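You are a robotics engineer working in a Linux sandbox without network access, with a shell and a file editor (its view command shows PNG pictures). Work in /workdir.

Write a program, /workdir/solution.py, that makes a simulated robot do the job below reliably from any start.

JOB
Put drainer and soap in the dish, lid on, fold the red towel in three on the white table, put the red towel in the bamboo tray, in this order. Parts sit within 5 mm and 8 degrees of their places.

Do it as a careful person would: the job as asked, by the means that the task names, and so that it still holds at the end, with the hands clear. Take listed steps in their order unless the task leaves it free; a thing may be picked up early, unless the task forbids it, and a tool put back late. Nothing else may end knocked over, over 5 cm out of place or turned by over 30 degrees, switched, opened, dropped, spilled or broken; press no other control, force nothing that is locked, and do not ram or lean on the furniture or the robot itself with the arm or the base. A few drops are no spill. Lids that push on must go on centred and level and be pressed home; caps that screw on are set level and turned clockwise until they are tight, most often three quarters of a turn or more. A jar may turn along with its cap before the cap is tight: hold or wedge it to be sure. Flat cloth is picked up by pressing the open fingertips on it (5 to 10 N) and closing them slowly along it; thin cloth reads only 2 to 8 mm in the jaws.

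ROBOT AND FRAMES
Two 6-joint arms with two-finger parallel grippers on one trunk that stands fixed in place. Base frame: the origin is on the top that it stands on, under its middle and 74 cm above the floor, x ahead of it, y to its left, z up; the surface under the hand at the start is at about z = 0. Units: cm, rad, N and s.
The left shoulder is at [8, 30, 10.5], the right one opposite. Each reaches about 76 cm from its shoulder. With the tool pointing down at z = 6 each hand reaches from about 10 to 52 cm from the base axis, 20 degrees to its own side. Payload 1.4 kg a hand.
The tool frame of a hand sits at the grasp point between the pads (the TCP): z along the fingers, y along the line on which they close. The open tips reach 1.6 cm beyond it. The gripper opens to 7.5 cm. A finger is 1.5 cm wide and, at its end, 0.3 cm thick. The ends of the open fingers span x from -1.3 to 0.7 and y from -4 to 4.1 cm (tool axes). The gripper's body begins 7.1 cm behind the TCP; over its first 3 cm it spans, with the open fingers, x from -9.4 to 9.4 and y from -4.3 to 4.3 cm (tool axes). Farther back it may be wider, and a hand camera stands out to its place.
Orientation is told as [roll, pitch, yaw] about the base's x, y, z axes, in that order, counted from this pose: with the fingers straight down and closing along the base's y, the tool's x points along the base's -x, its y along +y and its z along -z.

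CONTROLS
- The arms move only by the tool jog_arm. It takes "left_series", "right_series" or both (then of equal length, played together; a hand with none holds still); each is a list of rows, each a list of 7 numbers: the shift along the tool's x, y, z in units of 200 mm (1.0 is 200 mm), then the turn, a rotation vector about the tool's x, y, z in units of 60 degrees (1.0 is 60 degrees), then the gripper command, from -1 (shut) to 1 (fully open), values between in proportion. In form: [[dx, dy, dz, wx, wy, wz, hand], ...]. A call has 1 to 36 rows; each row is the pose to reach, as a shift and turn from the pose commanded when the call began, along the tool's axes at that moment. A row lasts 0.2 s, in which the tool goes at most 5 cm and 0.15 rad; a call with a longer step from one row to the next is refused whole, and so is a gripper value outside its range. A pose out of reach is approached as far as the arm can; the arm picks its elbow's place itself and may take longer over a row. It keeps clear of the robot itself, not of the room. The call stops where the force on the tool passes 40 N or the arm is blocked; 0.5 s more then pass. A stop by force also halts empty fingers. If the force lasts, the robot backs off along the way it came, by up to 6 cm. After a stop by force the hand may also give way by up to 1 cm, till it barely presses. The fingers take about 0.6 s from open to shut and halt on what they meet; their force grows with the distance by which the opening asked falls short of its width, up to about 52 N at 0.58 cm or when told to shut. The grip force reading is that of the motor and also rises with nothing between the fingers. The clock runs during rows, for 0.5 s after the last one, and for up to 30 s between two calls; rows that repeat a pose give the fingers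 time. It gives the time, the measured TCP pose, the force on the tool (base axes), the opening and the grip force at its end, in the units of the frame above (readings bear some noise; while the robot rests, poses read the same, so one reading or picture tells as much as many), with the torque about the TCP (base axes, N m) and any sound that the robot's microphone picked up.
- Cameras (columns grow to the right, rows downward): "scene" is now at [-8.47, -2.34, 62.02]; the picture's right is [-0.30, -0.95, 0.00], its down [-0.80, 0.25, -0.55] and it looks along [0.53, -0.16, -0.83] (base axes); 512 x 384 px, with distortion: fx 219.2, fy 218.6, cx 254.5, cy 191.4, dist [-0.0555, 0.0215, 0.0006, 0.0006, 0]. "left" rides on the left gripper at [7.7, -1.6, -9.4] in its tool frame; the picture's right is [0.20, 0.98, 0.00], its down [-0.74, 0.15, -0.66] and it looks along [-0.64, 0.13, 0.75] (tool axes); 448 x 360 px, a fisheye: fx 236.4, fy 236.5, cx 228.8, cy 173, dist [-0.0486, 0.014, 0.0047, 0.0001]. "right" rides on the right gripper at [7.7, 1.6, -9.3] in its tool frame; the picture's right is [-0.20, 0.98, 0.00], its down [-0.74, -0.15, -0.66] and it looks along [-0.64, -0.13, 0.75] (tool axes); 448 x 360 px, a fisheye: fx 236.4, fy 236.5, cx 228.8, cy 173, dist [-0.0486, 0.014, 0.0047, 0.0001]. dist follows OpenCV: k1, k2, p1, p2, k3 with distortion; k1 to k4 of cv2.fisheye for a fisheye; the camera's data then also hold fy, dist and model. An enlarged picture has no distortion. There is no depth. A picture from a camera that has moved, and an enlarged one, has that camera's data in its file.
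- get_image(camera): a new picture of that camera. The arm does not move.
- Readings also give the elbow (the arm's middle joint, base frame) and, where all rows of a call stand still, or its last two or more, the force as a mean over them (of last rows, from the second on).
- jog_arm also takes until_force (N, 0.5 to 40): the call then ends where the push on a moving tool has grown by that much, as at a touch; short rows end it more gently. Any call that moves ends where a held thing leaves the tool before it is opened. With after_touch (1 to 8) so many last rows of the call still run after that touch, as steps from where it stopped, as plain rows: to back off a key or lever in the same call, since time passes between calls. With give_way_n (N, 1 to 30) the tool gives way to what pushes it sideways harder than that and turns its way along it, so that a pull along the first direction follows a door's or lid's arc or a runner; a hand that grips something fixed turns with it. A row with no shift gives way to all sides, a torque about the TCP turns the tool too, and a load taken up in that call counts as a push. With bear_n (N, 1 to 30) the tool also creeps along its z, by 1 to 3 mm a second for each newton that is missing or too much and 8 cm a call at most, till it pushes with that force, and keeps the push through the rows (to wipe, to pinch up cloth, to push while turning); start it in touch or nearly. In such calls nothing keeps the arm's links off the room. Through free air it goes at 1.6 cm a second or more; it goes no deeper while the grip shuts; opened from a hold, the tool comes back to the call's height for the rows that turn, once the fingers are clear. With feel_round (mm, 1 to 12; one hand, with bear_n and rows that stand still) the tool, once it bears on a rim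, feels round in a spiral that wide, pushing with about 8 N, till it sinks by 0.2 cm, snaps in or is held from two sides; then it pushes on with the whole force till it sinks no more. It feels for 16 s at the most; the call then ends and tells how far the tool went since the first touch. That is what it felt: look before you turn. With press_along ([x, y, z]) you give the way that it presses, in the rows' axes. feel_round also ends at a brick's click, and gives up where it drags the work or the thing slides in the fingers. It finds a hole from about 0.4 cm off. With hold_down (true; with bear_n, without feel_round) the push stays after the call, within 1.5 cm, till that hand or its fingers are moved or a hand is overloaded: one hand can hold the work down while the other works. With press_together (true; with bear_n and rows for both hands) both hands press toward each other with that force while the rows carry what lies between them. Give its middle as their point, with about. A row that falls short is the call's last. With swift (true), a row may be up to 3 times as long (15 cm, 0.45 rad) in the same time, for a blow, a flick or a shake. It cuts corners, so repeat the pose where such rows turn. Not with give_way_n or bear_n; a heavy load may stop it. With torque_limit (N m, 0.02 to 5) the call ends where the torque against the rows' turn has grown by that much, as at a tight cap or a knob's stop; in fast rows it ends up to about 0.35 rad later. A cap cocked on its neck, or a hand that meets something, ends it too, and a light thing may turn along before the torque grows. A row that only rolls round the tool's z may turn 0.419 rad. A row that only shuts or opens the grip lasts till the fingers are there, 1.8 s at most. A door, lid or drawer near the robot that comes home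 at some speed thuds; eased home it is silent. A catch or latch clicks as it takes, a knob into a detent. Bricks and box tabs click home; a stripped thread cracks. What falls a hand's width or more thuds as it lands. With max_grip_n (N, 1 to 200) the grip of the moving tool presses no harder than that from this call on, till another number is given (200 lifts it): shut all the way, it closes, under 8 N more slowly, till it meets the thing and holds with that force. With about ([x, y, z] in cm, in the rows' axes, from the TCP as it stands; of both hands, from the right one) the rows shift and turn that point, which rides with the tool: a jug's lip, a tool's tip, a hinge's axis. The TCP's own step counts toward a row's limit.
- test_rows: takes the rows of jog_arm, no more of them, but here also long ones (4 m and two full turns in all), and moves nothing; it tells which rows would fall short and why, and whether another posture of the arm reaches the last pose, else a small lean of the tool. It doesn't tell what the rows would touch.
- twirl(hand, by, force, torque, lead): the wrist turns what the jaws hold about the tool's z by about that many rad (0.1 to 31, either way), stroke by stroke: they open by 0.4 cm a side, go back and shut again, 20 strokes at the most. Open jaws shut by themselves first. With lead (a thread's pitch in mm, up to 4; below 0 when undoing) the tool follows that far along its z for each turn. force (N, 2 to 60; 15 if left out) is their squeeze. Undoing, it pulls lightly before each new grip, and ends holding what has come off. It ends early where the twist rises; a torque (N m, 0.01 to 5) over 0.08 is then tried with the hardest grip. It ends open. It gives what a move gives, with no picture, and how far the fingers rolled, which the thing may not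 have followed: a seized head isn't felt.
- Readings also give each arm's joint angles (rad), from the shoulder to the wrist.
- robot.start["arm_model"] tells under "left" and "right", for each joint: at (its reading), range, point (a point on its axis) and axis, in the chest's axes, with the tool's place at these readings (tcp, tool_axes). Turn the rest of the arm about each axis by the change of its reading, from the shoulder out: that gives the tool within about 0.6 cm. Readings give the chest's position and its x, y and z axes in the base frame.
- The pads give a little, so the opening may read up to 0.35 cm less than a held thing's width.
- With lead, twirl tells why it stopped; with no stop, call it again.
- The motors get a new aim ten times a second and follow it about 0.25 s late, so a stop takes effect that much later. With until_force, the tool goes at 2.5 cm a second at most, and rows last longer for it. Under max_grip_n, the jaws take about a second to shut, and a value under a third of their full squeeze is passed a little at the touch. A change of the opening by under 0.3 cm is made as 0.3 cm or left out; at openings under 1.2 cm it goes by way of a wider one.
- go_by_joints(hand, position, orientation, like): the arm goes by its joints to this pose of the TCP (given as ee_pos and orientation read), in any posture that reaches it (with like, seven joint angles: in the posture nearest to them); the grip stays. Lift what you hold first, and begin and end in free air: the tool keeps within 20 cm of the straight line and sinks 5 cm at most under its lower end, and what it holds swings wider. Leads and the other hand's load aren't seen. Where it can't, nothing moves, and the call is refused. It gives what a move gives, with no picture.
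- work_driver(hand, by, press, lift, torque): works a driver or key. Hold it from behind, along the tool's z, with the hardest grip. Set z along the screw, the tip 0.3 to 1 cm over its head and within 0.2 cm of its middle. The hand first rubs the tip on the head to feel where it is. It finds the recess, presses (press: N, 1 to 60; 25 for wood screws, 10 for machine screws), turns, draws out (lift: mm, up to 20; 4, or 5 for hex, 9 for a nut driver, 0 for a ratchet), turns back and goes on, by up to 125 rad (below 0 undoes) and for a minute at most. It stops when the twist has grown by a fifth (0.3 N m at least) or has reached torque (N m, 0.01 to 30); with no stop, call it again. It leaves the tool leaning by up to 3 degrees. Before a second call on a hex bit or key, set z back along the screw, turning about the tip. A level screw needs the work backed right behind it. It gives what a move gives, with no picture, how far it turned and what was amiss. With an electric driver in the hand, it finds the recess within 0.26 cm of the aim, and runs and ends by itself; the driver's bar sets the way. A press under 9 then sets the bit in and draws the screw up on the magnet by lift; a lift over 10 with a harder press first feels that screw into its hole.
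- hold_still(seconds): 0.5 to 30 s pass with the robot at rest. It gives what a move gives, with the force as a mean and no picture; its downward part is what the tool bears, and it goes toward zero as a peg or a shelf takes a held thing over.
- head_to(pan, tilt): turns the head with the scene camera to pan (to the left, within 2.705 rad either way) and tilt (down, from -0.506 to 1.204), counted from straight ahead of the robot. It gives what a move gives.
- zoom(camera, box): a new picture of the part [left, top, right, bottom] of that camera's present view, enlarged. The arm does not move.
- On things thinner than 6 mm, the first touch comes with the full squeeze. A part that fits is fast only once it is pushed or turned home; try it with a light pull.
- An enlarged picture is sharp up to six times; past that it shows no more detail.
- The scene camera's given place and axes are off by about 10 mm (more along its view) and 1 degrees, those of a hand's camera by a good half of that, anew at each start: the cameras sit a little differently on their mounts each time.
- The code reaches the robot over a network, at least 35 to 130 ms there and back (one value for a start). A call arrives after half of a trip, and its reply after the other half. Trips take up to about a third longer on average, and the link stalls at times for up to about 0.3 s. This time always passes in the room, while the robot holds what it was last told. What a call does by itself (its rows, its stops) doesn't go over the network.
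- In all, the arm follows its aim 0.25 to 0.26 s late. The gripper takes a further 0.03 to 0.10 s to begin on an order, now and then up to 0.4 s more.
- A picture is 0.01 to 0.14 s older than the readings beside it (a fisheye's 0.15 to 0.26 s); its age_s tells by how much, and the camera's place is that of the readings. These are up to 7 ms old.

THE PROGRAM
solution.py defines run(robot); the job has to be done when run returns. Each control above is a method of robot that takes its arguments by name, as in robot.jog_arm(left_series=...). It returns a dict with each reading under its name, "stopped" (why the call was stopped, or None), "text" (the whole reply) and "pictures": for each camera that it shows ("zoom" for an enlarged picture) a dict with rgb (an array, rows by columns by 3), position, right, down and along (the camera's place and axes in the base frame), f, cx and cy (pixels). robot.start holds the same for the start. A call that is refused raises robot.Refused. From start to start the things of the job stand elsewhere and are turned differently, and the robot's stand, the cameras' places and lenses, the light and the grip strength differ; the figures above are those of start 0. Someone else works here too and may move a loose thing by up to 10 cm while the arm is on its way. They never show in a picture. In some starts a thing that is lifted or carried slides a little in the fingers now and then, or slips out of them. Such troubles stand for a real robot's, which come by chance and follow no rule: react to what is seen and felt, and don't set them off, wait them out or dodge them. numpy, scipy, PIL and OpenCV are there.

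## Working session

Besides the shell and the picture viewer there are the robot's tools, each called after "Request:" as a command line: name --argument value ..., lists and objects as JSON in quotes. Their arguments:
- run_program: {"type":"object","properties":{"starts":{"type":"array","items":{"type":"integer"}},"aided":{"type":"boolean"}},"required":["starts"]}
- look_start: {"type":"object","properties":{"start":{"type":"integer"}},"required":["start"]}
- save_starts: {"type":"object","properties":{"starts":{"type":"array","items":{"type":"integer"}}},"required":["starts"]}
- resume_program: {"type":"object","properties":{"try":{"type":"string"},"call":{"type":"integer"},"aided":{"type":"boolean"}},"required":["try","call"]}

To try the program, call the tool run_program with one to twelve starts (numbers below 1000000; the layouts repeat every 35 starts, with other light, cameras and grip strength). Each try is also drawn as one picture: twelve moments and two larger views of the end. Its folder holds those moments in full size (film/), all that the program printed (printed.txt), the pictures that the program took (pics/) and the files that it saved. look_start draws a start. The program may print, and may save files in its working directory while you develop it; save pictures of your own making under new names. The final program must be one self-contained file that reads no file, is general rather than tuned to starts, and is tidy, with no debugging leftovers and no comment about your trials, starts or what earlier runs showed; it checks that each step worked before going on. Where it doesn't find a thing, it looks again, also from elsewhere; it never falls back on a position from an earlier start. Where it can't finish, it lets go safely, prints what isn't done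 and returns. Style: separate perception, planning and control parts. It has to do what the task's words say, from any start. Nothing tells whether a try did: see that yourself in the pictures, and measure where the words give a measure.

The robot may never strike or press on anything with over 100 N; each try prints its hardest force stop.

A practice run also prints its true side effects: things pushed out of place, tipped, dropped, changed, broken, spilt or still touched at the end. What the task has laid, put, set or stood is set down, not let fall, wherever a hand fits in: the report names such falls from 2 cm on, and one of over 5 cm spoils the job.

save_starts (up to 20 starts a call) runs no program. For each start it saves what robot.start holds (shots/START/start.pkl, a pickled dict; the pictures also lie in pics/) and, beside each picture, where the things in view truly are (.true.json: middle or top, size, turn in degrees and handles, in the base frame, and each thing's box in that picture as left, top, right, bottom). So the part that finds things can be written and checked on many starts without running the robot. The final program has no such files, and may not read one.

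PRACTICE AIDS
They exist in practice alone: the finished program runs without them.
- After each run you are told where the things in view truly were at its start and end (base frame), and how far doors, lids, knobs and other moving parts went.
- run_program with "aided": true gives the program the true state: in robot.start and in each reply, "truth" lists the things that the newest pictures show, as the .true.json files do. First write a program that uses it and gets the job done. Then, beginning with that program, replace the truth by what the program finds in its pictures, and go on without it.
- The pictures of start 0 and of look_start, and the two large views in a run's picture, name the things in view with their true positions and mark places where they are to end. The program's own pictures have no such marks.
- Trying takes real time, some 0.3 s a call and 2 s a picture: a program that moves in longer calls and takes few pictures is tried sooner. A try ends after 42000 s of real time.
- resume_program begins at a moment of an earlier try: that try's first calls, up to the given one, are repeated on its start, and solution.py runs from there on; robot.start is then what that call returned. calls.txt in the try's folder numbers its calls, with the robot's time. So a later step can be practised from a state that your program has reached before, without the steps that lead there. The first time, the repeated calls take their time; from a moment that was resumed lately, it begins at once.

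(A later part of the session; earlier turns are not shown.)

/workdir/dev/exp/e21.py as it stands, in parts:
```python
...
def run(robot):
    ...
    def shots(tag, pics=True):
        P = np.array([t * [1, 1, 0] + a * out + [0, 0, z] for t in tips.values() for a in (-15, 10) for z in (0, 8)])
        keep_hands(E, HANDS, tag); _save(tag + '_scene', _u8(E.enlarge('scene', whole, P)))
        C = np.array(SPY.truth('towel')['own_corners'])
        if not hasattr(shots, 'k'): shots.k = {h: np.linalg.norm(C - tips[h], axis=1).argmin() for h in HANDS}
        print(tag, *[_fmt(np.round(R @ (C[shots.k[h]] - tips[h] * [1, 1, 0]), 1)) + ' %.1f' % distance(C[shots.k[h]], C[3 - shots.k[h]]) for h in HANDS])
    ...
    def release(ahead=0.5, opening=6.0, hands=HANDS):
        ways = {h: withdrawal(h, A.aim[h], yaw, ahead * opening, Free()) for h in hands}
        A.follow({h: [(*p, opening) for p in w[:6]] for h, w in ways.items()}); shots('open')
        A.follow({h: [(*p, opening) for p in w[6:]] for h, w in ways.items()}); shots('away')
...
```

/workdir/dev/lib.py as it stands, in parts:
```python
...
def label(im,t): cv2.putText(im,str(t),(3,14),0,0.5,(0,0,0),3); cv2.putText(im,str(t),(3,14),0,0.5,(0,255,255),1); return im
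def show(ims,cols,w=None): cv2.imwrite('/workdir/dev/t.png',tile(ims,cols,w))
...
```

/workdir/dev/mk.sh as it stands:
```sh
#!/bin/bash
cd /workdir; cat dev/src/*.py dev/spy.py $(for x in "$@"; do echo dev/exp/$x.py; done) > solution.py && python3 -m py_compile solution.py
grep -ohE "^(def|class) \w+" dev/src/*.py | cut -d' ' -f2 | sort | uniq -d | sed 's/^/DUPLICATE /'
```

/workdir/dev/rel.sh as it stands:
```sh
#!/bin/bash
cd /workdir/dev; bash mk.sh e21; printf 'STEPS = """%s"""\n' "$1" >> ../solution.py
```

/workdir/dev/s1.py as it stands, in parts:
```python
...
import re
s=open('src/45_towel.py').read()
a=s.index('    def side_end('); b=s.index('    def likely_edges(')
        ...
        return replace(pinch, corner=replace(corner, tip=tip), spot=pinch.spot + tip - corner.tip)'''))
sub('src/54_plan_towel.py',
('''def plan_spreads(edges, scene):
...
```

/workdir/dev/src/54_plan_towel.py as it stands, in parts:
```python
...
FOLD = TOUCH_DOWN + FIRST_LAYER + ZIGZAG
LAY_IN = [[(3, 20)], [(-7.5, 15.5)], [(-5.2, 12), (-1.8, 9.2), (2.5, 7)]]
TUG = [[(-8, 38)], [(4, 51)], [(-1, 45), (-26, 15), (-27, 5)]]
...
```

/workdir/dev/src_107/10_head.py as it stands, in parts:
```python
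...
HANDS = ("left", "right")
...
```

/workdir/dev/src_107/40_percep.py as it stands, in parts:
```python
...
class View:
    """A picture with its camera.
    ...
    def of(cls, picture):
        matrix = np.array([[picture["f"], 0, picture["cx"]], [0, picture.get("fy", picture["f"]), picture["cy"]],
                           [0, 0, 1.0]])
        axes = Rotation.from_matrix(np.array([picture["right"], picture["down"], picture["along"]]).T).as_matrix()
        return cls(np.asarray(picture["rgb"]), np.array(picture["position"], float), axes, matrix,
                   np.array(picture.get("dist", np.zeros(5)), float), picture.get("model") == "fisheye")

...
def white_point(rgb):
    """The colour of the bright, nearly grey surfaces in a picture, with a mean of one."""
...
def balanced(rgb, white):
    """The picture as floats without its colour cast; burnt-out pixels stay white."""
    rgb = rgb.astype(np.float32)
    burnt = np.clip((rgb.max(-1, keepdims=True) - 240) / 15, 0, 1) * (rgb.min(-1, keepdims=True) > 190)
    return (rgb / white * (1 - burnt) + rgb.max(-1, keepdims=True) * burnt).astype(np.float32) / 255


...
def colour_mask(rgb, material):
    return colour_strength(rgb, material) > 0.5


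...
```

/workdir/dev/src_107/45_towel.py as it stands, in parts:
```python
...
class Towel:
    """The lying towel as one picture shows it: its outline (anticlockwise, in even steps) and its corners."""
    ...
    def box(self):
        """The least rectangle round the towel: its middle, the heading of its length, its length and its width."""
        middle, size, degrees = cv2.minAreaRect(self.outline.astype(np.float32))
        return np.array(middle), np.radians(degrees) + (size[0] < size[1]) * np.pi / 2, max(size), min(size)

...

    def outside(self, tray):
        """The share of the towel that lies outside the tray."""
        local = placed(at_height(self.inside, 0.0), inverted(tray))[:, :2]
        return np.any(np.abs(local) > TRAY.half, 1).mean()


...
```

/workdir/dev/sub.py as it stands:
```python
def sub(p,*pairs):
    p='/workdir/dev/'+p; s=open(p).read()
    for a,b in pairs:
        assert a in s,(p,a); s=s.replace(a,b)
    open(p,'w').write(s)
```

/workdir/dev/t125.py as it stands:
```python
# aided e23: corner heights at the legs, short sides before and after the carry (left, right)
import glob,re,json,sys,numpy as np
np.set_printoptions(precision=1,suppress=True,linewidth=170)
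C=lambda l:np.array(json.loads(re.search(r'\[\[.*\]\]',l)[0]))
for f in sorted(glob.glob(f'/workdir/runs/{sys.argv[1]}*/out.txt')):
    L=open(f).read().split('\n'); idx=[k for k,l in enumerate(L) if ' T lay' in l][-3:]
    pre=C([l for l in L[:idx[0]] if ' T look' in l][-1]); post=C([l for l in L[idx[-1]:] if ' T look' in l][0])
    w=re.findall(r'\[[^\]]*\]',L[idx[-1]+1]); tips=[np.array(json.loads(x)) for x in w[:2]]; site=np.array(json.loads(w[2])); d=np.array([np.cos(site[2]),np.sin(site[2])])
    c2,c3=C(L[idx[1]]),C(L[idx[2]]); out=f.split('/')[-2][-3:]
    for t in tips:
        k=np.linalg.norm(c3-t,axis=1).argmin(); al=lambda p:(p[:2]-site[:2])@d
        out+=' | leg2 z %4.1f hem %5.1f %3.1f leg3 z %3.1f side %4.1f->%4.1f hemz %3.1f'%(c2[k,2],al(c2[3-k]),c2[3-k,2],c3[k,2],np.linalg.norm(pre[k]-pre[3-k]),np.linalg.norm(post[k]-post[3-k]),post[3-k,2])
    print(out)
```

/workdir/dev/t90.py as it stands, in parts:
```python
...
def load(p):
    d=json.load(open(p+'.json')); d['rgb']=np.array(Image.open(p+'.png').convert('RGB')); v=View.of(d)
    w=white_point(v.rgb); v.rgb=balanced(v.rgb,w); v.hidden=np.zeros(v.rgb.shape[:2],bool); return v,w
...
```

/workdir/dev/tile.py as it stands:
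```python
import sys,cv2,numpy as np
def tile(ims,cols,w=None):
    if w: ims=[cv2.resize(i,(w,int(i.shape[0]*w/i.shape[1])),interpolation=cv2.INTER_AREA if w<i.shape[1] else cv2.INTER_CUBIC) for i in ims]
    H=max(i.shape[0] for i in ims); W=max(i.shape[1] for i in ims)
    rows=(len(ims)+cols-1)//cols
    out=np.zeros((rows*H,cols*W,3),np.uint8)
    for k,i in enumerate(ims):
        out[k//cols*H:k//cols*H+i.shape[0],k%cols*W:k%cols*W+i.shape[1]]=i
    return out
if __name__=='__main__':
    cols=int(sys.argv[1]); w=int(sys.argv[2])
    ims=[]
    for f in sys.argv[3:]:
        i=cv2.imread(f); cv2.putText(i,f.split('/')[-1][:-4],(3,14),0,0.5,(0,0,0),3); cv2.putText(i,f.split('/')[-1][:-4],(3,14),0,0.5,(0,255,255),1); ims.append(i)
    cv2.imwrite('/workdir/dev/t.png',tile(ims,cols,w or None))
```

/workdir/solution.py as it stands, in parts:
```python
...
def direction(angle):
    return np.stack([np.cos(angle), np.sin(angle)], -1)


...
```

View /workdir/dev/t.png

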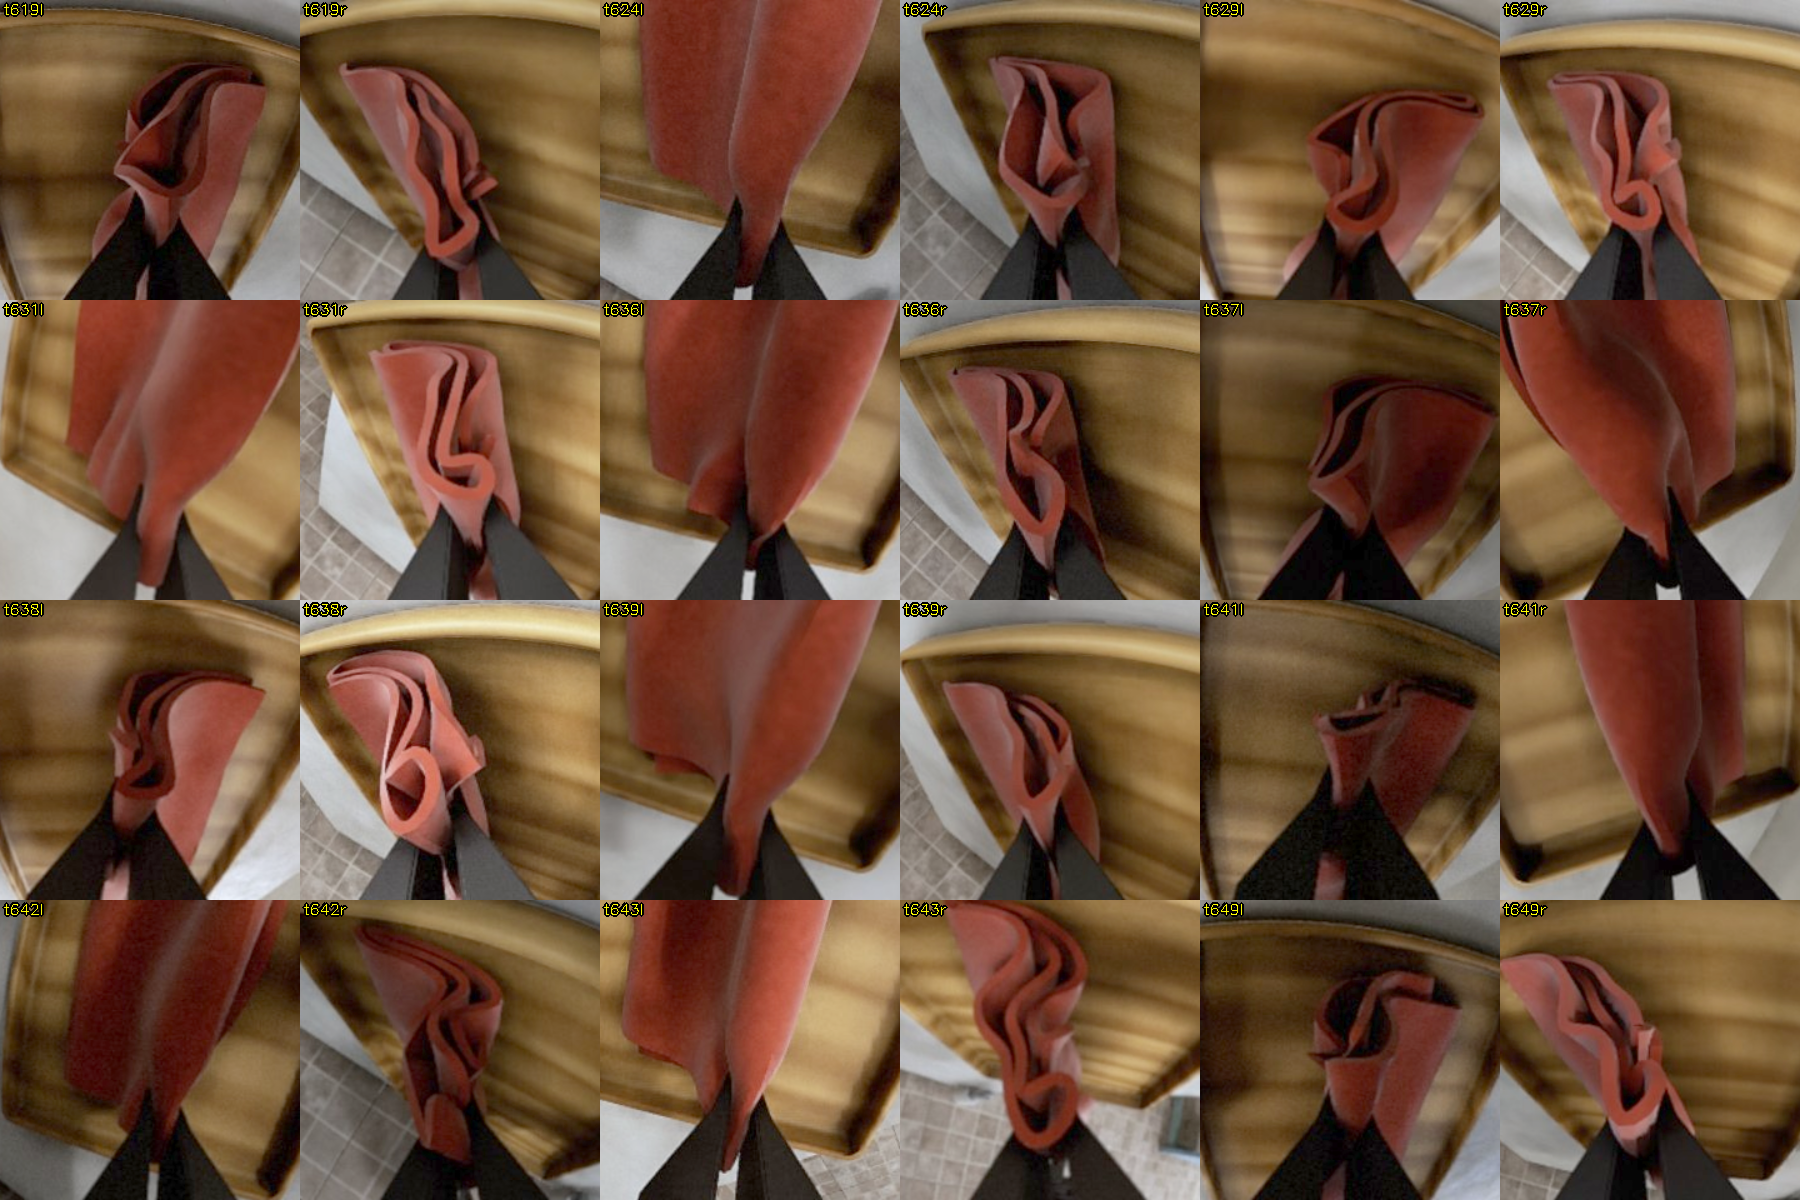

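```bash
cd /workdir/dev; cp final_109.py ../solution.py; python3 - <<'E'
from lib import *
ims=[]
for d in sorted(glob.glob('/workdir/runs/099_*')):
    for h in ('left','right'):
        f=sorted(glob.glob(d+f'/*_lay_{h}.jpg'))[-1]; im=cv2.imread(f)[0:240,110:350]
        im=np.clip((im/255.)**0.7*255,0,255).astype(np.uint8)
        ims.append(label(cv2.resize(im,(300,300)),d[-4:]+h[0]))
show(ims,6)
E
```

```text
(no output)
```

View /workdir/dev/t.png

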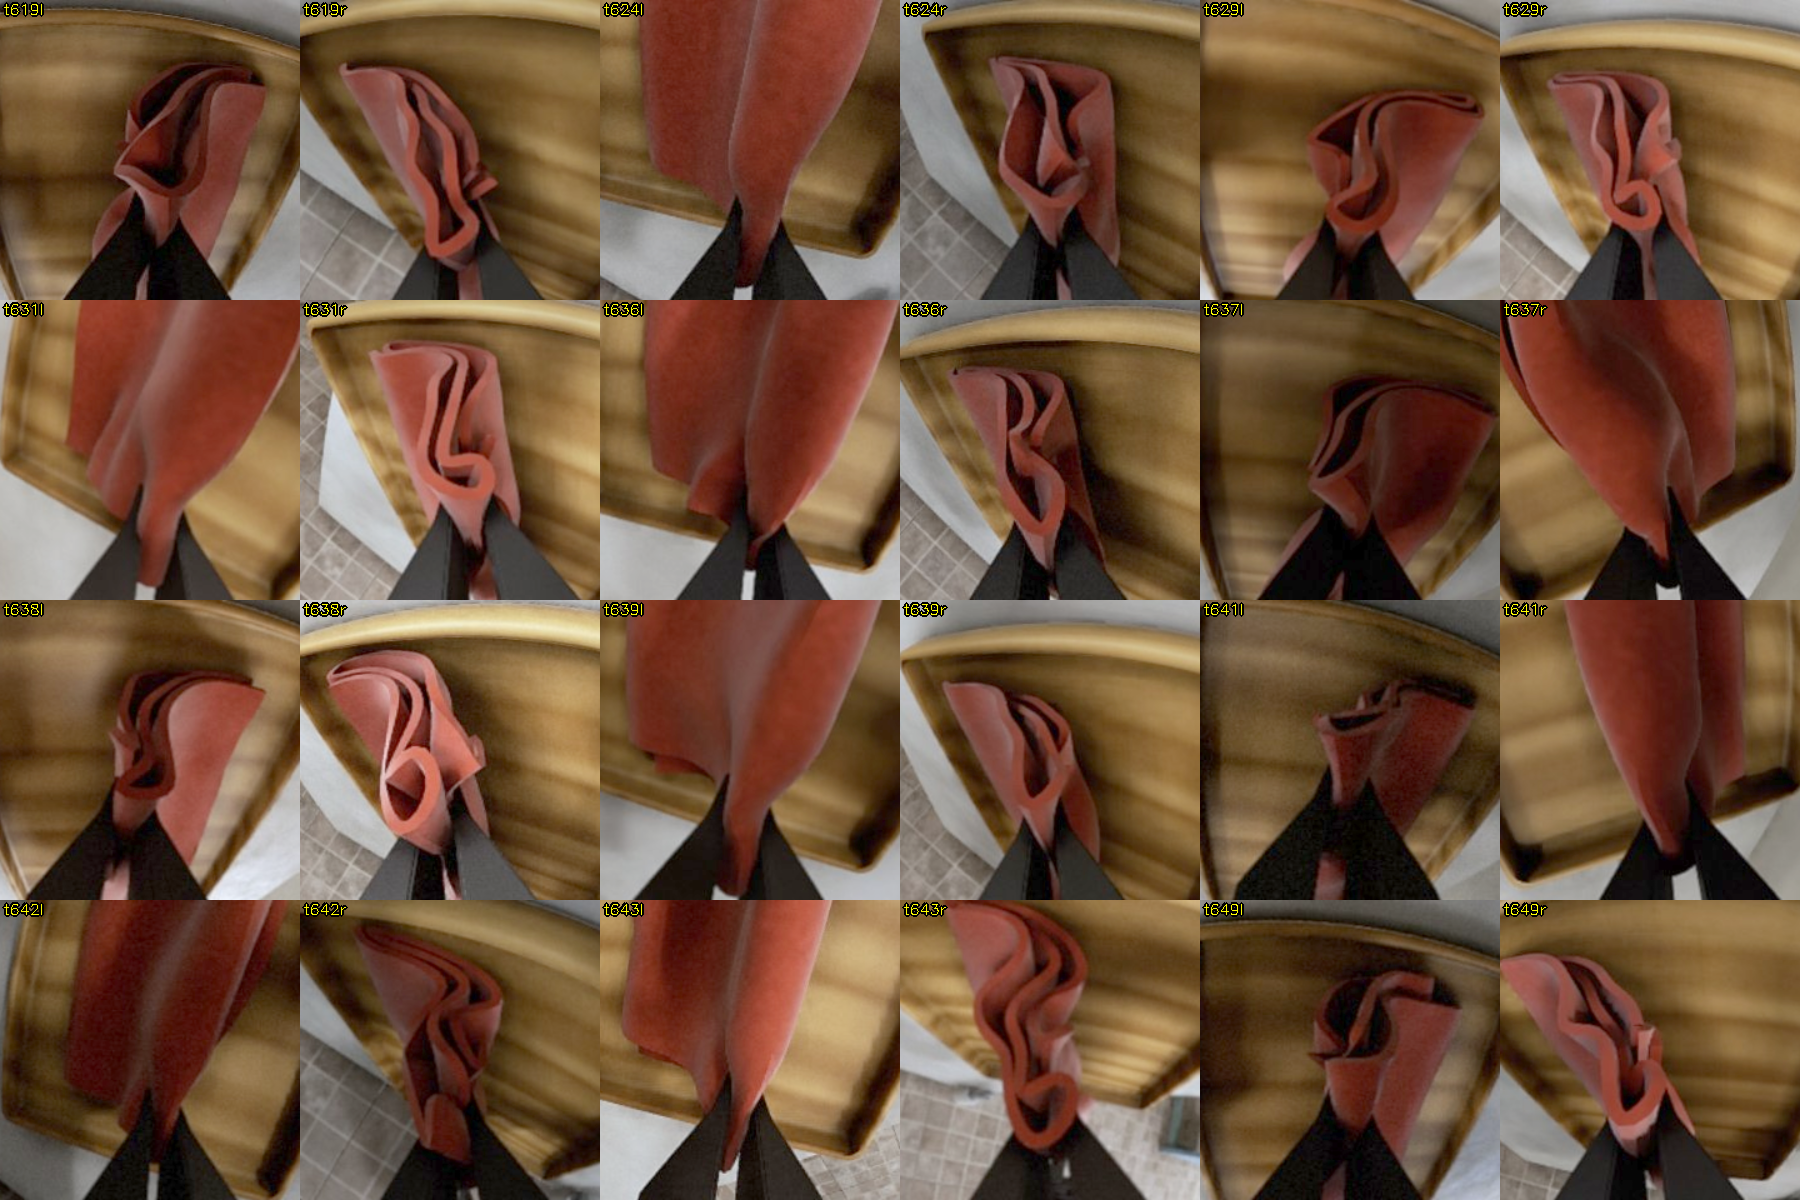

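```bash
cd /workdir/dev; sed -i "s/; _save(tag + '_scene', _u8(E.enlarge('scene', whole, P)))//; s/for h, w in ways.items()}); shots('open')/for h, w in ways.items()})/" exp/e21.py; bash rel.sh "release(0.9)"
```

```text
(no output)
```

Request:
resume_program --try "109_start675" --call 196 --aided true

```text
start 675: the program ran to its end; ended at 272 s after 7 calls; force stops 0; side effects: none; picture: runs/114_start675/film.png
truly, at the start (base frame, cm): teal soap dish middle [48.6, -33.4, 0.7], turned -10.0 degrees; slatted soap drainer middle [56.7, -14.0, 0.7], turned 60.0 degrees; purple soap bar middle [52.5, 6.5, 1.0], turned -20.0 degrees; teal china lid middle [25.7, -23.4, 3.2], turned -7.0 degrees; red towel middle [33.5, 8.6, 1.9], its own corners [[41.0, 21.0, 0.5], [27.5, 12.1, 0.3], [16.9, -1.7, 2.8], [44.5, 2.0, 0.3]], 28% lying open; white table top [25.1, 8.1, 0.0], turned 100.0 degrees; bamboo tray inside top [31.0, 43.9, 0.6], turned 109.0 degrees; bamboo tray middle [31.0, 43.9, 1.4], turned 109.0 degrees; succulent middle [8.0, -56.8, 5.3], turned 100.0 degrees
truly, at the end (base frame, cm): teal soap dish middle [48.6, -33.4, 0.7], turned -10.0 degrees; teal china lid middle [48.7, -33.5, 3.7], turned -10.0 degrees; red towel middle [33.3, 32.5, 1.8], its own corners [[39.7, 17.7, 1.5], [39.3, 47.1, 0.9], [22.2, 45.9, 0.9], [24.8, 17.4, 0.9]], 35% lying open; white table top [25.1, 8.1, 0.0], turned 100.0 degrees; bamboo tray inside top [33.8, 32.1, 0.6], turned -179.0 degrees; bamboo tray middle [33.8, 32.1, 1.4], turned -179.0 degrees
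held [1.1,-2.0,8.0] 9.6 [0.6,2.9,6.8] 8.4
away [8.9,-2.7,0.9] 17.1 [7.2,3.2,0.9] 14.9
```

```bash
cd /workdir/dev; bash rel.sh "move((1.5, -1.5), shift=1.0); shots('low'); release(0.5)"
```

```text
(no output)
```

Request:
resume_program --try "109_start675" --call 196 --aided true

```text
start 675: the program ran to its end; ended at 274 s after 10 calls; force stops 0; side effects: none; picture: runs/115_start675/film.png
truly, at the start (base frame, cm): teal soap dish middle [48.6, -33.4, 0.7], turned -10.0 degrees; slatted soap drainer middle [56.7, -14.0, 0.7], turned 60.0 degrees; purple soap bar middle [52.5, 6.5, 1.0], turned -20.0 degrees; teal china lid middle [25.7, -23.4, 3.2], turned -7.0 degrees; red towel middle [33.5, 8.6, 1.9], its own corners [[41.0, 21.0, 0.5], [27.5, 12.1, 0.3], [16.9, -1.7, 2.8], [44.5, 2.0, 0.3]], 28% lying open; white table top [25.1, 8.1, 0.0], turned 100.0 degrees; bamboo tray inside top [31.0, 43.9, 0.6], turned 109.0 degrees; bamboo tray middle [31.0, 43.9, 1.4], turned 109.0 degrees; succulent middle [8.0, -56.8, 5.3], turned 100.0 degrees
truly, at the end (base frame, cm): teal soap dish middle [48.6, -33.4, 0.7], turned -10.0 degrees; teal china lid middle [48.7, -33.5, 3.7], turned -10.0 degrees; red towel middle [31.1, 32.6, 1.5], its own corners [[39.7, 18.0, 1.6], [38.7, 47.4, 0.9], [22.0, 45.7, 1.6], [24.9, 17.3, 0.9]], 35% lying open; white table top [25.1, 8.1, 0.0], turned 100.0 degrees; bamboo tray inside top [33.8, 32.1, 0.6], turned -179.0 degrees; bamboo tray middle [33.8, 32.1, 1.4], turned -179.0 degrees
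held [1.1,-2.0,8.0] 9.6 [0.6,2.9,6.8] 8.4
low [2.6,-2.0,6.4] 10.4 [2.5,2.9,3.8] 10.2
away [9.1,-2.5,1.6] 16.8 [7.1,3.3,0.9] 14.8
```

```bash
cd /workdir/dev; python3 tile.py 4 448 ../runs/113_start675/*open_[lr]*.jpg ../runs/114_start675/*away*.jpg ../runs/115_start675/*{low,away}*.jpg
```

```text
(no output)
```

View /workdir/dev/t.png

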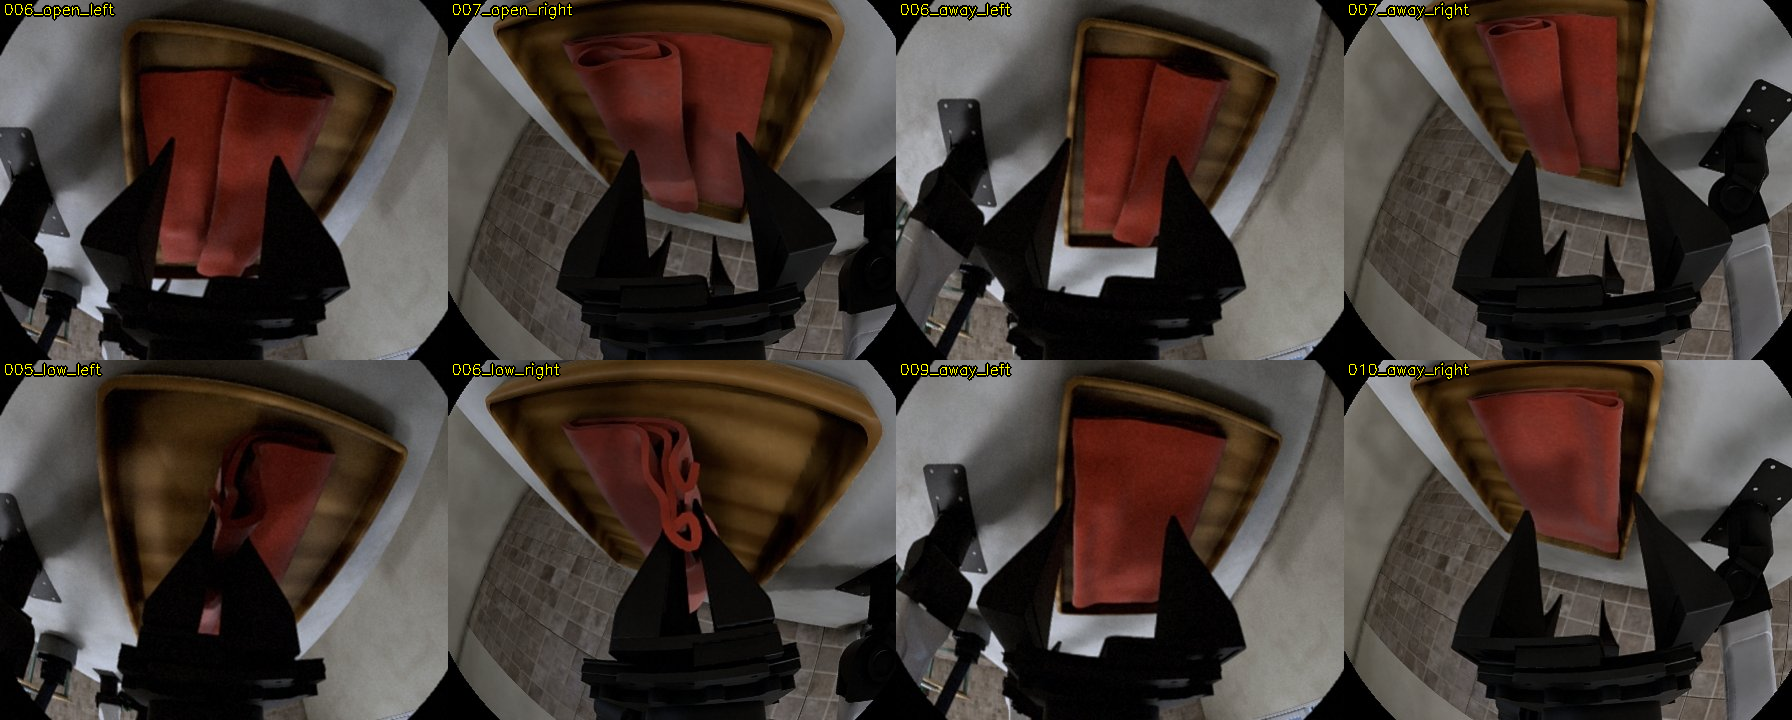

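```bash
cd /workdir/dev; bash rel.sh "move((1.5, 0.0), shift=1.0); shots('low'); print({h: _fmt(R @ (tip_of(A.pose(h)) - tips[h] * [1,1,0])) for h in HANDS}); release(0.5)"
```

```text
(no output)
```

Request:
resume_program --try "109_start675" --call 196 --aided true

```text
start 675: the program ran to its end; ended at 274 s after 10 calls; force stops 0; side effects: none; picture: runs/116_start675/film.png
truly, at the start (base frame, cm): teal soap dish middle [48.6, -33.4, 0.7], turned -10.0 degrees; slatted soap drainer middle [56.7, -14.0, 0.7], turned 60.0 degrees; purple soap bar middle [52.5, 6.5, 1.0], turned -20.0 degrees; teal china lid middle [25.7, -23.4, 3.2], turned -7.0 degrees; red towel middle [33.5, 8.6, 1.9], its own corners [[41.0, 21.0, 0.5], [27.5, 12.1, 0.3], [16.9, -1.7, 2.8], [44.5, 2.0, 0.3]], 28% lying open; white table top [25.1, 8.1, 0.0], turned 100.0 degrees; bamboo tray inside top [31.0, 43.9, 0.6], turned 109.0 degrees; bamboo tray middle [31.0, 43.9, 1.4], turned 109.0 degrees; succulent middle [8.0, -56.8, 5.3], turned 100.0 degrees
truly, at the end (base frame, cm): teal soap dish middle [48.6, -33.4, 0.7], turned -10.0 degrees; teal china lid middle [48.7, -33.5, 3.7], turned -10.0 degrees; red towel middle [30.5, 32.6, 1.5], its own corners [[39.4, 18.2, 1.5], [37.7, 47.6, 0.9], [22.0, 45.7, 2.9], [24.6, 17.3, 0.9]], 35% lying open; white table top [25.1, 8.1, 0.0], turned 100.0 degrees; bamboo tray inside top [33.8, 32.1, 0.6], turned -179.0 degrees; bamboo tray middle [33.8, 32.1, 1.4], turned -179.0 degrees
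held [1.1,-2.0,8.0] 9.6 [0.6,2.9,6.8] 8.4
low [2.4,-2.1,7.9] 9.6 [2.4,2.8,5.5] 9.8
{'left': '[1.29,-0.06,6.99]', 'right': '[1.7,-0.06,6.25]'}
away [9.1,-2.5,2.9] 15.8 [7.4,3.3,0.9] 14.8
```

```bash
cd /workdir/dev; bash rel.sh "move((0.7, -0.6), shift=1.0); shots('low'); print({h: _fmt(R @ (tip_of(A.pose(h)) - tips[h] * [1,1,0])) for h in HANDS}); release(0.5)"
```

```text
(no output)
```

Request:
resume_program --try "109_start675" --call 196 --aided true

```text
start 675: the program ran to its end; ended at 274 s after 10 calls; force stops 0; side effects: none; picture: runs/117_start675/film.png
truly, at the start (base frame, cm): teal soap dish middle [48.6, -33.4, 0.7], turned -10.0 degrees; slatted soap drainer middle [56.7, -14.0, 0.7], turned 60.0 degrees; purple soap bar middle [52.5, 6.5, 1.0], turned -20.0 degrees; teal china lid middle [25.7, -23.4, 3.2], turned -7.0 degrees; red towel middle [33.5, 8.6, 1.9], its own corners [[41.0, 21.0, 0.5], [27.5, 12.1, 0.3], [16.9, -1.7, 2.8], [44.5, 2.0, 0.3]], 28% lying open; white table top [25.1, 8.1, 0.0], turned 100.0 degrees; bamboo tray inside top [31.0, 43.9, 0.6], turned 109.0 degrees; bamboo tray middle [31.0, 43.9, 1.4], turned 109.0 degrees; succulent middle [8.0, -56.8, 5.3], turned 100.0 degrees
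truly, at the end (base frame, cm): teal soap dish middle [48.6, -33.4, 0.7], turned -10.0 degrees; teal china lid middle [48.7, -33.5, 3.7], turned -10.0 degrees; red towel middle [31.1, 32.5, 1.4], its own corners [[39.7, 17.8, 1.6], [38.9, 47.2, 0.9], [22.0, 45.8, 0.9], [24.8, 17.3, 0.9]], 35% lying open; white table top [25.1, 8.1, 0.0], turned 100.0 degrees; bamboo tray inside top [33.8, 32.1, 0.6], turned -179.0 degrees; bamboo tray middle [33.8, 32.1, 1.4], turned -179.0 degrees
held [1.1,-2.0,8.0] 9.6 [0.6,2.9,6.8] 8.4
low [1.8,-2.0,7.3] 9.9 [1.4,3.0,5.4] 9.1
{'left': '[0.73,-0.01,6.37]', 'right': '[0.75,0.1,6.13]'}
away [9.1,-2.6,0.9] 17.0 [7.2,3.3,0.9] 14.9
```

```bash
cd /workdir/dev; python3 t125.py 099; for r in 053 054 055 056 057 058 059 060 061 062 063 064 065; do for d in ../runs/${r}_*; do echo $d $(tail -3 $d/solution.py | grep -A3 '^STEPS' | tr '\n' ' ' | cut -c1-130) '=>' $(head -1 $d/printed.txt | cut -c1-70) '|' $(tail -1 $d/printed.txt | cut -c1-70); done; done; python3 tile.py 4 448 ../runs/116_start675/*away*.jpg ../runs/117_start675/*away*.jpg
```

```text
619 | leg2 z 16.1 hem -10.6 5.0 leg3 z 7.9 side 16.9->16.7 hemz 1.1 | leg2 z 13.1 hem -10.7 4.8 leg3 z 5.5 side 15.9->15.7 hemz 1.2
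624 | leg2 z 15.5 hem  -8.6 5.6 leg3 z 7.0 side 16.5->16.0 hemz 1.0 | leg2 z 13.0 hem  -8.3 4.6 leg3 z 5.7 side 16.2->12.4 hemz 1.1
629 | leg2 z 14.8 hem  -8.4 5.0 leg3 z 6.5 side 16.0->15.4 hemz 1.3 | leg2 z 11.6 hem  -9.1 4.1 leg3 z 4.1 side 16.2->15.7 hemz 1.4
631 | leg2 z 13.0 hem -12.3 5.9 leg3 z 6.5 side 16.2->14.6 hemz 2.5 | leg2 z 12.6 hem -10.7 4.7 leg3 z 5.5 side 16.0->15.6 hemz 2.3
636 | leg2 z 15.4 hem -12.6 7.0 leg3 z 6.9 side 16.1->15.1 hemz 1.5 | leg2 z 12.3 hem  -9.3 3.6 leg3 z 5.2 side 16.4->15.1 hemz 1.4
637 | leg2 z 16.8 hem  -9.0 4.2 leg3 z 8.3 side 16.5->16.2 hemz 2.0 | leg2 z 13.6 hem  -9.3 4.8 leg3 z 7.0 side 17.0->15.5 hemz 0.9
638 | leg2 z 15.4 hem -10.8 6.0 leg3 z 7.1 side 15.9->16.9 hemz 2.5 | leg2 z 10.1 hem -10.7 3.9 leg3 z 4.5 side 13.2->15.3 hemz 3.1
639 | leg2 z 15.7 hem  -8.6 5.5 leg3 z 7.3 side 17.0->16.8 hemz 0.9 | leg2 z 11.6 hem  -9.9 2.9 leg3 z 4.5 side 16.8->14.6 hemz 1.7
641 | leg2 z 14.3 hem  -8.6 4.6 leg3 z 6.1 side 16.5->16.1 hemz 0.9 | leg2 z 13.2 hem  -9.7 4.8 leg3 z 7.4 side 14.8->16.1 hemz 1.1
642 | leg2 z 15.3 hem -10.8 5.2 leg3 z 7.7 side 15.8->16.2 hemz 0.9 | leg2 z 12.0 hem -10.9 5.5 leg3 z 4.0 side 16.7->15.6 hemz 1.1
643 | leg2 z 15.2 hem  -8.5 4.7 leg3 z 6.5 side 16.7->16.3 hemz 0.9 | leg2 z 13.6 hem -10.8 7.9 leg3 z 6.1 side 16.4->14.0 hemz 2.3
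649 | leg2 z 16.5 hem  -9.4 4.1 leg3 z 8.2 side 17.2->17.0 hemz 0.9 | leg2 z 13.7 hem -11.7 6.5 leg3 z 6.5 side 15.3->14.8 hemz 2.0
../runs/053_start610 STEPS = """release()""" => held [1.2,-2.1,0.9] 17.0 [-7.7,0.6,0.9] 6.5 | away [1.2,-2.1,0.9] 17.0 [-7.7,0.6,0.9] 6.5
../runs/054_start1098 STEPS = """release()""" => held [0.7,-3.0,4.1] 9.9 [1.7,1.7,3.4] 11.1 | away [5.9,-2.8,0.9] 15.1 [2.1,2.5,0.9] 11.8
../runs/055_start606 STEPS = """release()""" => held [-2.8,-0.6,0.9] 12.5 [-6.9,2.9,0.9] 10.2 | away [-2.8,-0.6,0.9] 12.5 [-6.9,2.9,0.9] 10.2
../runs/056_start610 STEPS = """release()""" => held [0.9,-2.2,4.2] 11.4 [-4.2,3.1,0.9] 6.3 | away [6.3,-2.2,0.9] 17.0 [-3.5,3.2,0.9] 6.5
../runs/057_start606 STEPS = """release()""" => held [0.2,-0.9,3.0] 11.1 [-0.6,3.5,3.1] 10.0 | away [1.4,-1.4,0.9] 12.4 [-0.6,4.1,0.9] 10.1
../runs/058_start613 STEPS = """release()""" => held [0.6,-2.0,3.9] 10.3 [1.5,2.5,3.8] 11.0 | away [7.3,-1.1,0.9] 16.3 [2.7,3.0,0.9] 12.4
../runs/059_start1098 => held [0.7,-3.0,4.1] 9.9 [1.7,1.7,3.4] 11.1 | away [6.0,-2.8,0.9] 15.1 [2.4,2.5,0.9] 11.9
../runs/060_start1098 STEPS = """move((-0.7, 2.5)); release()""" => held [0.7,-3.0,4.1] 9.9 [1.7,1.7,3.4] 11.1 | away [6.7,-3.5,0.9] 15.2 [5.2,2.7,0.9] 13.9
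../runs/061_start1098 STEPS = """release(hands=['left']); release(hands=['right'])""" => held [0.7,-3.0,4.1] 9.9 [1.7,1.7,3.4] 11.1 | away [6.0,-2.9,0.9] 15.2 [2.1,2.6,0.9] 11.8
../runs/062_start1098 STEPS = """move((-1.8, 4.5)); release()""" => held [0.7,-3.0,4.1] 9.9 [1.7,1.7,3.4] 11.1 | away [8.0,-3.1,0.9] 15.0 [5.5,2.5,0.9] 15.6
../runs/063_start613 STEPS = """move((-1.8, 4.5)); release()""" => held [0.6,-2.0,3.9] 10.3 [1.5,2.5,3.8] 11.0 | away [4.8,-3.3,0.9] 13.1 [5.2,1.5,0.9] 14.4
../runs/064_start613 STEPS = """move((-0.7, 2.5)); release()""" => held [0.6,-2.0,3.9] 10.3 [1.5,2.5,3.8] 11.0 | away [7.6,-2.6,0.9] 16.7 [5.2,2.7,0.9] 14.3
../runs/065_start606 STEPS = """move((-0.7, 2.5)); release()""" => held [0.2,-0.9,3.0] 11.1 [-0.6,3.5,3.1] 10.0 | away [1.4,-2.0,0.9] 12.7 [2.0,4.0,0.9] 12.0
```

View /workdir/dev/t.png

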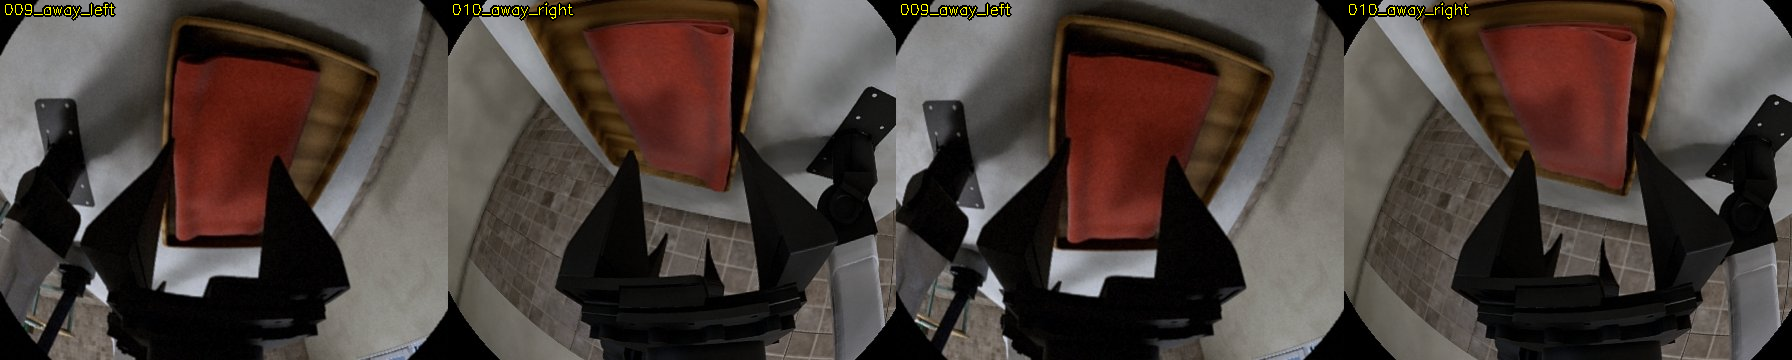

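```bash
cd /workdir/dev; cp final_109.py ../solution.py; python3 - <<'E'
from sub import sub
sub('src/54_plan_towel.py',('[(-5.2, 12), (-1.8, 9.2), (2.5, 7)]]','[(-5.2, 12), (-1.8, 8.9), (2.6, 6.2)]]'))
sub('src/45_towel.py',('''    def outside(self, tray):
''','''    def ridged(self):
        """The share of the folded towel's length over which a sharp edge runs along its middle."""
        middle, along, length, width = self.box()
        lengthwise, across = ((self.inside - middle) @ direction(way) for way in (along, along + np.pi / 2))
        ridge = (self.creases > 0.8) & (np.abs(across) < width / 2 - 5)
        return len(np.unique(np.floor(lengthwise[ridge]))) / length

    def outside(self, tray):
'''))
E
grep -n "^class View" -A22 src/40_percep.py; grep -n "def develop" -A28 src/40_percep.py; cat ../runs/109_start675/pics/249_zoom.json
```

```text
8:class View:
9-    """A picture with its camera.
10-
11-    The columns of `axes` are the picture's right, its down and the line of sight; `hidden` marks the robot itself.
12-    """
13-    rgb: np.ndarray
14-    position: np.ndarray
15-    axes: np.ndarray
16-    matrix: np.ndarray
17-    distortion: np.ndarray
18-    fisheye: bool
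19-    hidden: np.ndarray = False
20-
21-    @classmethod
22-    def of(cls, picture):
23-        matrix = np.array([[picture["f"], 0, picture["cx"]], [0, picture.get("fy", picture["f"]), picture["cy"]],
24-                           [0, 0, 1.0]])
25-        axes = Rotation.from_matrix(np.array([picture["right"], picture["down"], picture["along"]]).T).as_matrix()
26-        return cls(np.asarray(picture["rgb"]), np.array(picture["position"], float), axes, matrix,
27-                   np.array(picture.get("dist", np.zeros(5)), float), picture.get("model") == "fisheye")
28-
29-    def moved(self, correction):
30-        """The same picture from a camera that is shifted and turned by six numbers in its own axes."""
268:    def develop(self, camera, picture):
269-        view = View.of(picture)
270-        white = white_point(view.rgb)
271-        if white is not None:
272-            self.white[camera] = white
273-        view.rgb = balanced(view.rgb, self.white[camera])
274-        if camera in HANDS and self.arms.opening[camera] == OPEN and len(self.mounts[camera]) < 5:
275-            tips = fingertips(self.arms.pose(camera), self.arms.width(camera))
276-            mount = mount_correction(view, tips, view.rgb.max(-1))
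277-            if mount is not None:
278-                self.mounts[camera].append(mount)
279-                self.correction[camera] = np.median(self.mounts[camera], 0)
280-        return self.corrected(camera, view)
281-
282-    def corrected(self, camera, view):
283-        view = view.moved(self.correction[camera])
284-        return replace(view, hidden=robot_mask(view, camera, self.arms))
285-
286-    def look(self, camera):
287-        return self.develop(camera, self.arms.call("get_image", camera=camera)["pictures"][camera])
288-
289-    def enlarge(self, camera, whole, points):
290-        """A close-up that holds these points; `whole` is a picture of that camera from where it is now."""
291-        pixels = whole.project(np.reshape(points, (-1, 3)))
292-        frame = np.array(whole.rgb.shape[1::-1], float)
293-        size = frame * np.clip((np.ptp(pixels, axis=0) / frame).max(), 1 / 6, 0.98)
294-        corner = np.clip((pixels.min(0) + pixels.max(0) - size) / 2, 0, frame - size - 0.01)
295-        reply = self.arms.call("zoom", camera=camera, box=[float(value) for value in (*corner, *(corner + size))])
296-        view = View.of(reply["pictures"]["zoom"])
{"position": [-8.22, -0.0, 61.9], "right": [0.0, -1.0, 0.0], "down": [-0.8418, 0.0, -0.5398], "along": [0.5398, 0.0, -0.8418], "f": 725.5, "cx": 726.1, "cy": 175.2, "age_s": 0.095}
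```

```bash
cd /workdir/dev; cat > t141.py <<'E'
# ridged() on every towel zoom from the stow on
from lib import *
rows=[]
for d in sorted(sum([glob.glob(f'/workdir/runs/{r}_*') for r in sys.argv[1:]],[])):
    F=sorted(glob.glob(d+'/pics/*.png')); kind=[f.split('_')[-1][:-4] for f in F]
    try: r=max(k for k in range(len(F)-2) if kind[k] in HANDS and kind[k+1]=='scene' and 'right' in kind[k-2:k+1] and 'left' in kind[k-2:k+1])
    except ValueError: continue
    out=[]
    for k in range(r+3,len(F)):
        if kind[k]=='zoom' and kind[k-1]=='scene' and (k+1==len(F) or kind[k+1]!='zoom'):
            p=json.load(open(F[k][:-3]+'json')); p['rgb']=cv2.imread(F[k])[...,::-1].copy(); v=View.of(p)
            w=white_point(cv2.imread(F[k-1])[...,::-1].copy()); v.rgb=balanced(v.rgb,w)
            if colour_mask(v.rgb,'red').mean()<0.07: continue
            ray=v.axes@np.linalg.solve(v.matrix,[256,192,1]); mid=(v.position-ray*v.position[2]/ray[2])[:2]
            try: T=Towel(v,mid)
            except Failed: continue
            out.append((T.ridged(),F[k]))
    if out: print(d[-3:],' '.join('%.2f'%o[0] for o in out),end=' | '); rows.append(max(out))
rows.sort(reverse=True)
show([label(cv2.resize(cv2.imread(f),(300,225)),f.split('/')[-3][-3:]+' %.2f'%s) for s,f in rows[:12]],6)
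E
time python3 t141.py 078 091 092 100 103 109
```

```text
616 0.00 0.03 0.09 0.09 | 617 0.03 0.03 0.07 0.07 | 618 0.00 0.00 0.09 0.06 | 619 0.00 0.00 0.18 0.15 | 620 0.06 0.06 0.06 0.06 | 621 0.03 0.03 0.13 0.13 | 622 0.03 0.03 0.06 0.03 | 623 0.10 0.09 0.10 0.06 | 624 0.00 0.00 0.09 0.09 | 625 0.03 0.03 0.06 0.06 | 626 0.06 0.06 0.12 0.06 | 627 0.31 0.25 0.64 0.46 | 628 0.09 0.15 0.56 0.50 | 629 0.13 0.10 0.09 0.09 | 630 0.00 0.00 0.09 0.09 | 631 0.06 0.03 0.10 0.10 | 632 0.49 0.46 0.33 0.26 | 633 0.00 0.00 0.09 0.06 | 634 0.03 0.03 0.06 0.06 | 635 0.09 0.09 0.23 0.20 | 636 0.03 0.06 0.09 0.09 | 637 0.03 0.03 0.09 0.09 | 638 0.06 0.06 0.08 0.11 | 639 0.03 0.03 0.18 0.09 | 640 0.00 0.00 0.06 0.06 | 641 0.06 0.06 0.03 0.06 | 642 0.32 0.35 0.25 0.25 | 643 0.07 0.03 0.07 0.03 | 644 0.00 0.00 0.00 0.00 | 645 0.28 0.28 0.09 0.09 0.09 | 646 0.00 0.00 0.06 0.06 | 647 0.07 0.03 0.06 0.06 | 648 0.03 0.03 0.00 0.00 | 649 0.99 0.96 0.99 0.98 0.95 | 650 0.09 0.09 0.45 0.45 | 651 0.03 0.03 0.09 0.09 | 652 0.07 0.07 0.03 0.03 | 653 0.03 0.07 0.09 0.09 | 654 0.00 0.00 0.00 0.00 0.00 0.00 0.00 0.00 0.00 | 655 0.34 0.31 0.34 0.31 0.31 0.45 0.42 | 656 0.42 0.32 0.00 0.06 0.03 | 657 0.22 0.22 0.27 0.31 | 658 0.06 0.09 0.35 0.38 | 659 0.06 0.06 0.06 0.03 | 660 0.38 0.35 0.13 0.10 | 661 0.00 0.00 0.14 0.14 | 662 0.06 0.06 0.06 0.06 | 664 0.06 0.06 0.09 0.06 | 666 0.07 0.07 0.10 0.10 | 667 0.10 0.06 0.10 0.10 | 668 0.00 0.03 0.06 0.06 | 669 0.06 0.09 0.12 0.06 | 670 0.13 0.13 0.29 0.29 | 671 0.03 0.03 0.10 0.06 | 672 0.07 0.07 0.13 0.17 | 673 0.06 0.06 0.09 0.09 | 674 0.40 0.40 0.30 0.39 | 675 0.96 0.96 0.98 0.92 | 676 0.06 0.06 0.06 0.06 | 677 0.03 0.03 0.15 0.15 | 678 0.53 0.49 0.17 0.31 | 679 0.32 0.22 0.10 0.13 | 680 0.92 0.89 0.89 0.89 0.89 0.89 0.89 0.89 0.89 0.89 0.89 0.89 0.89 0.89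 0.89 0.89 0.89 0.89 0.89 0.89 0.89 0.89 0.89 0.89 0.89 0.86 0.89 0.89 0.89 0.89 0.89 0.89 0.89 0.89 0.89 0.89 0.89 | 681 0.24 0.18 0.34 0.37 | 682 0.03 0.03 0.06 0.06 | 683 0.80 0.74 0.89 0.83 | 684 0.09 0.09 0.42 0.42 0.44 | 685 0.40 0.40 0.63 0.60 | 686 0.19 0.22 0.41 0.39 | 
real	0m40.775s
user	0m33.993s
sys	0m6.519s
```

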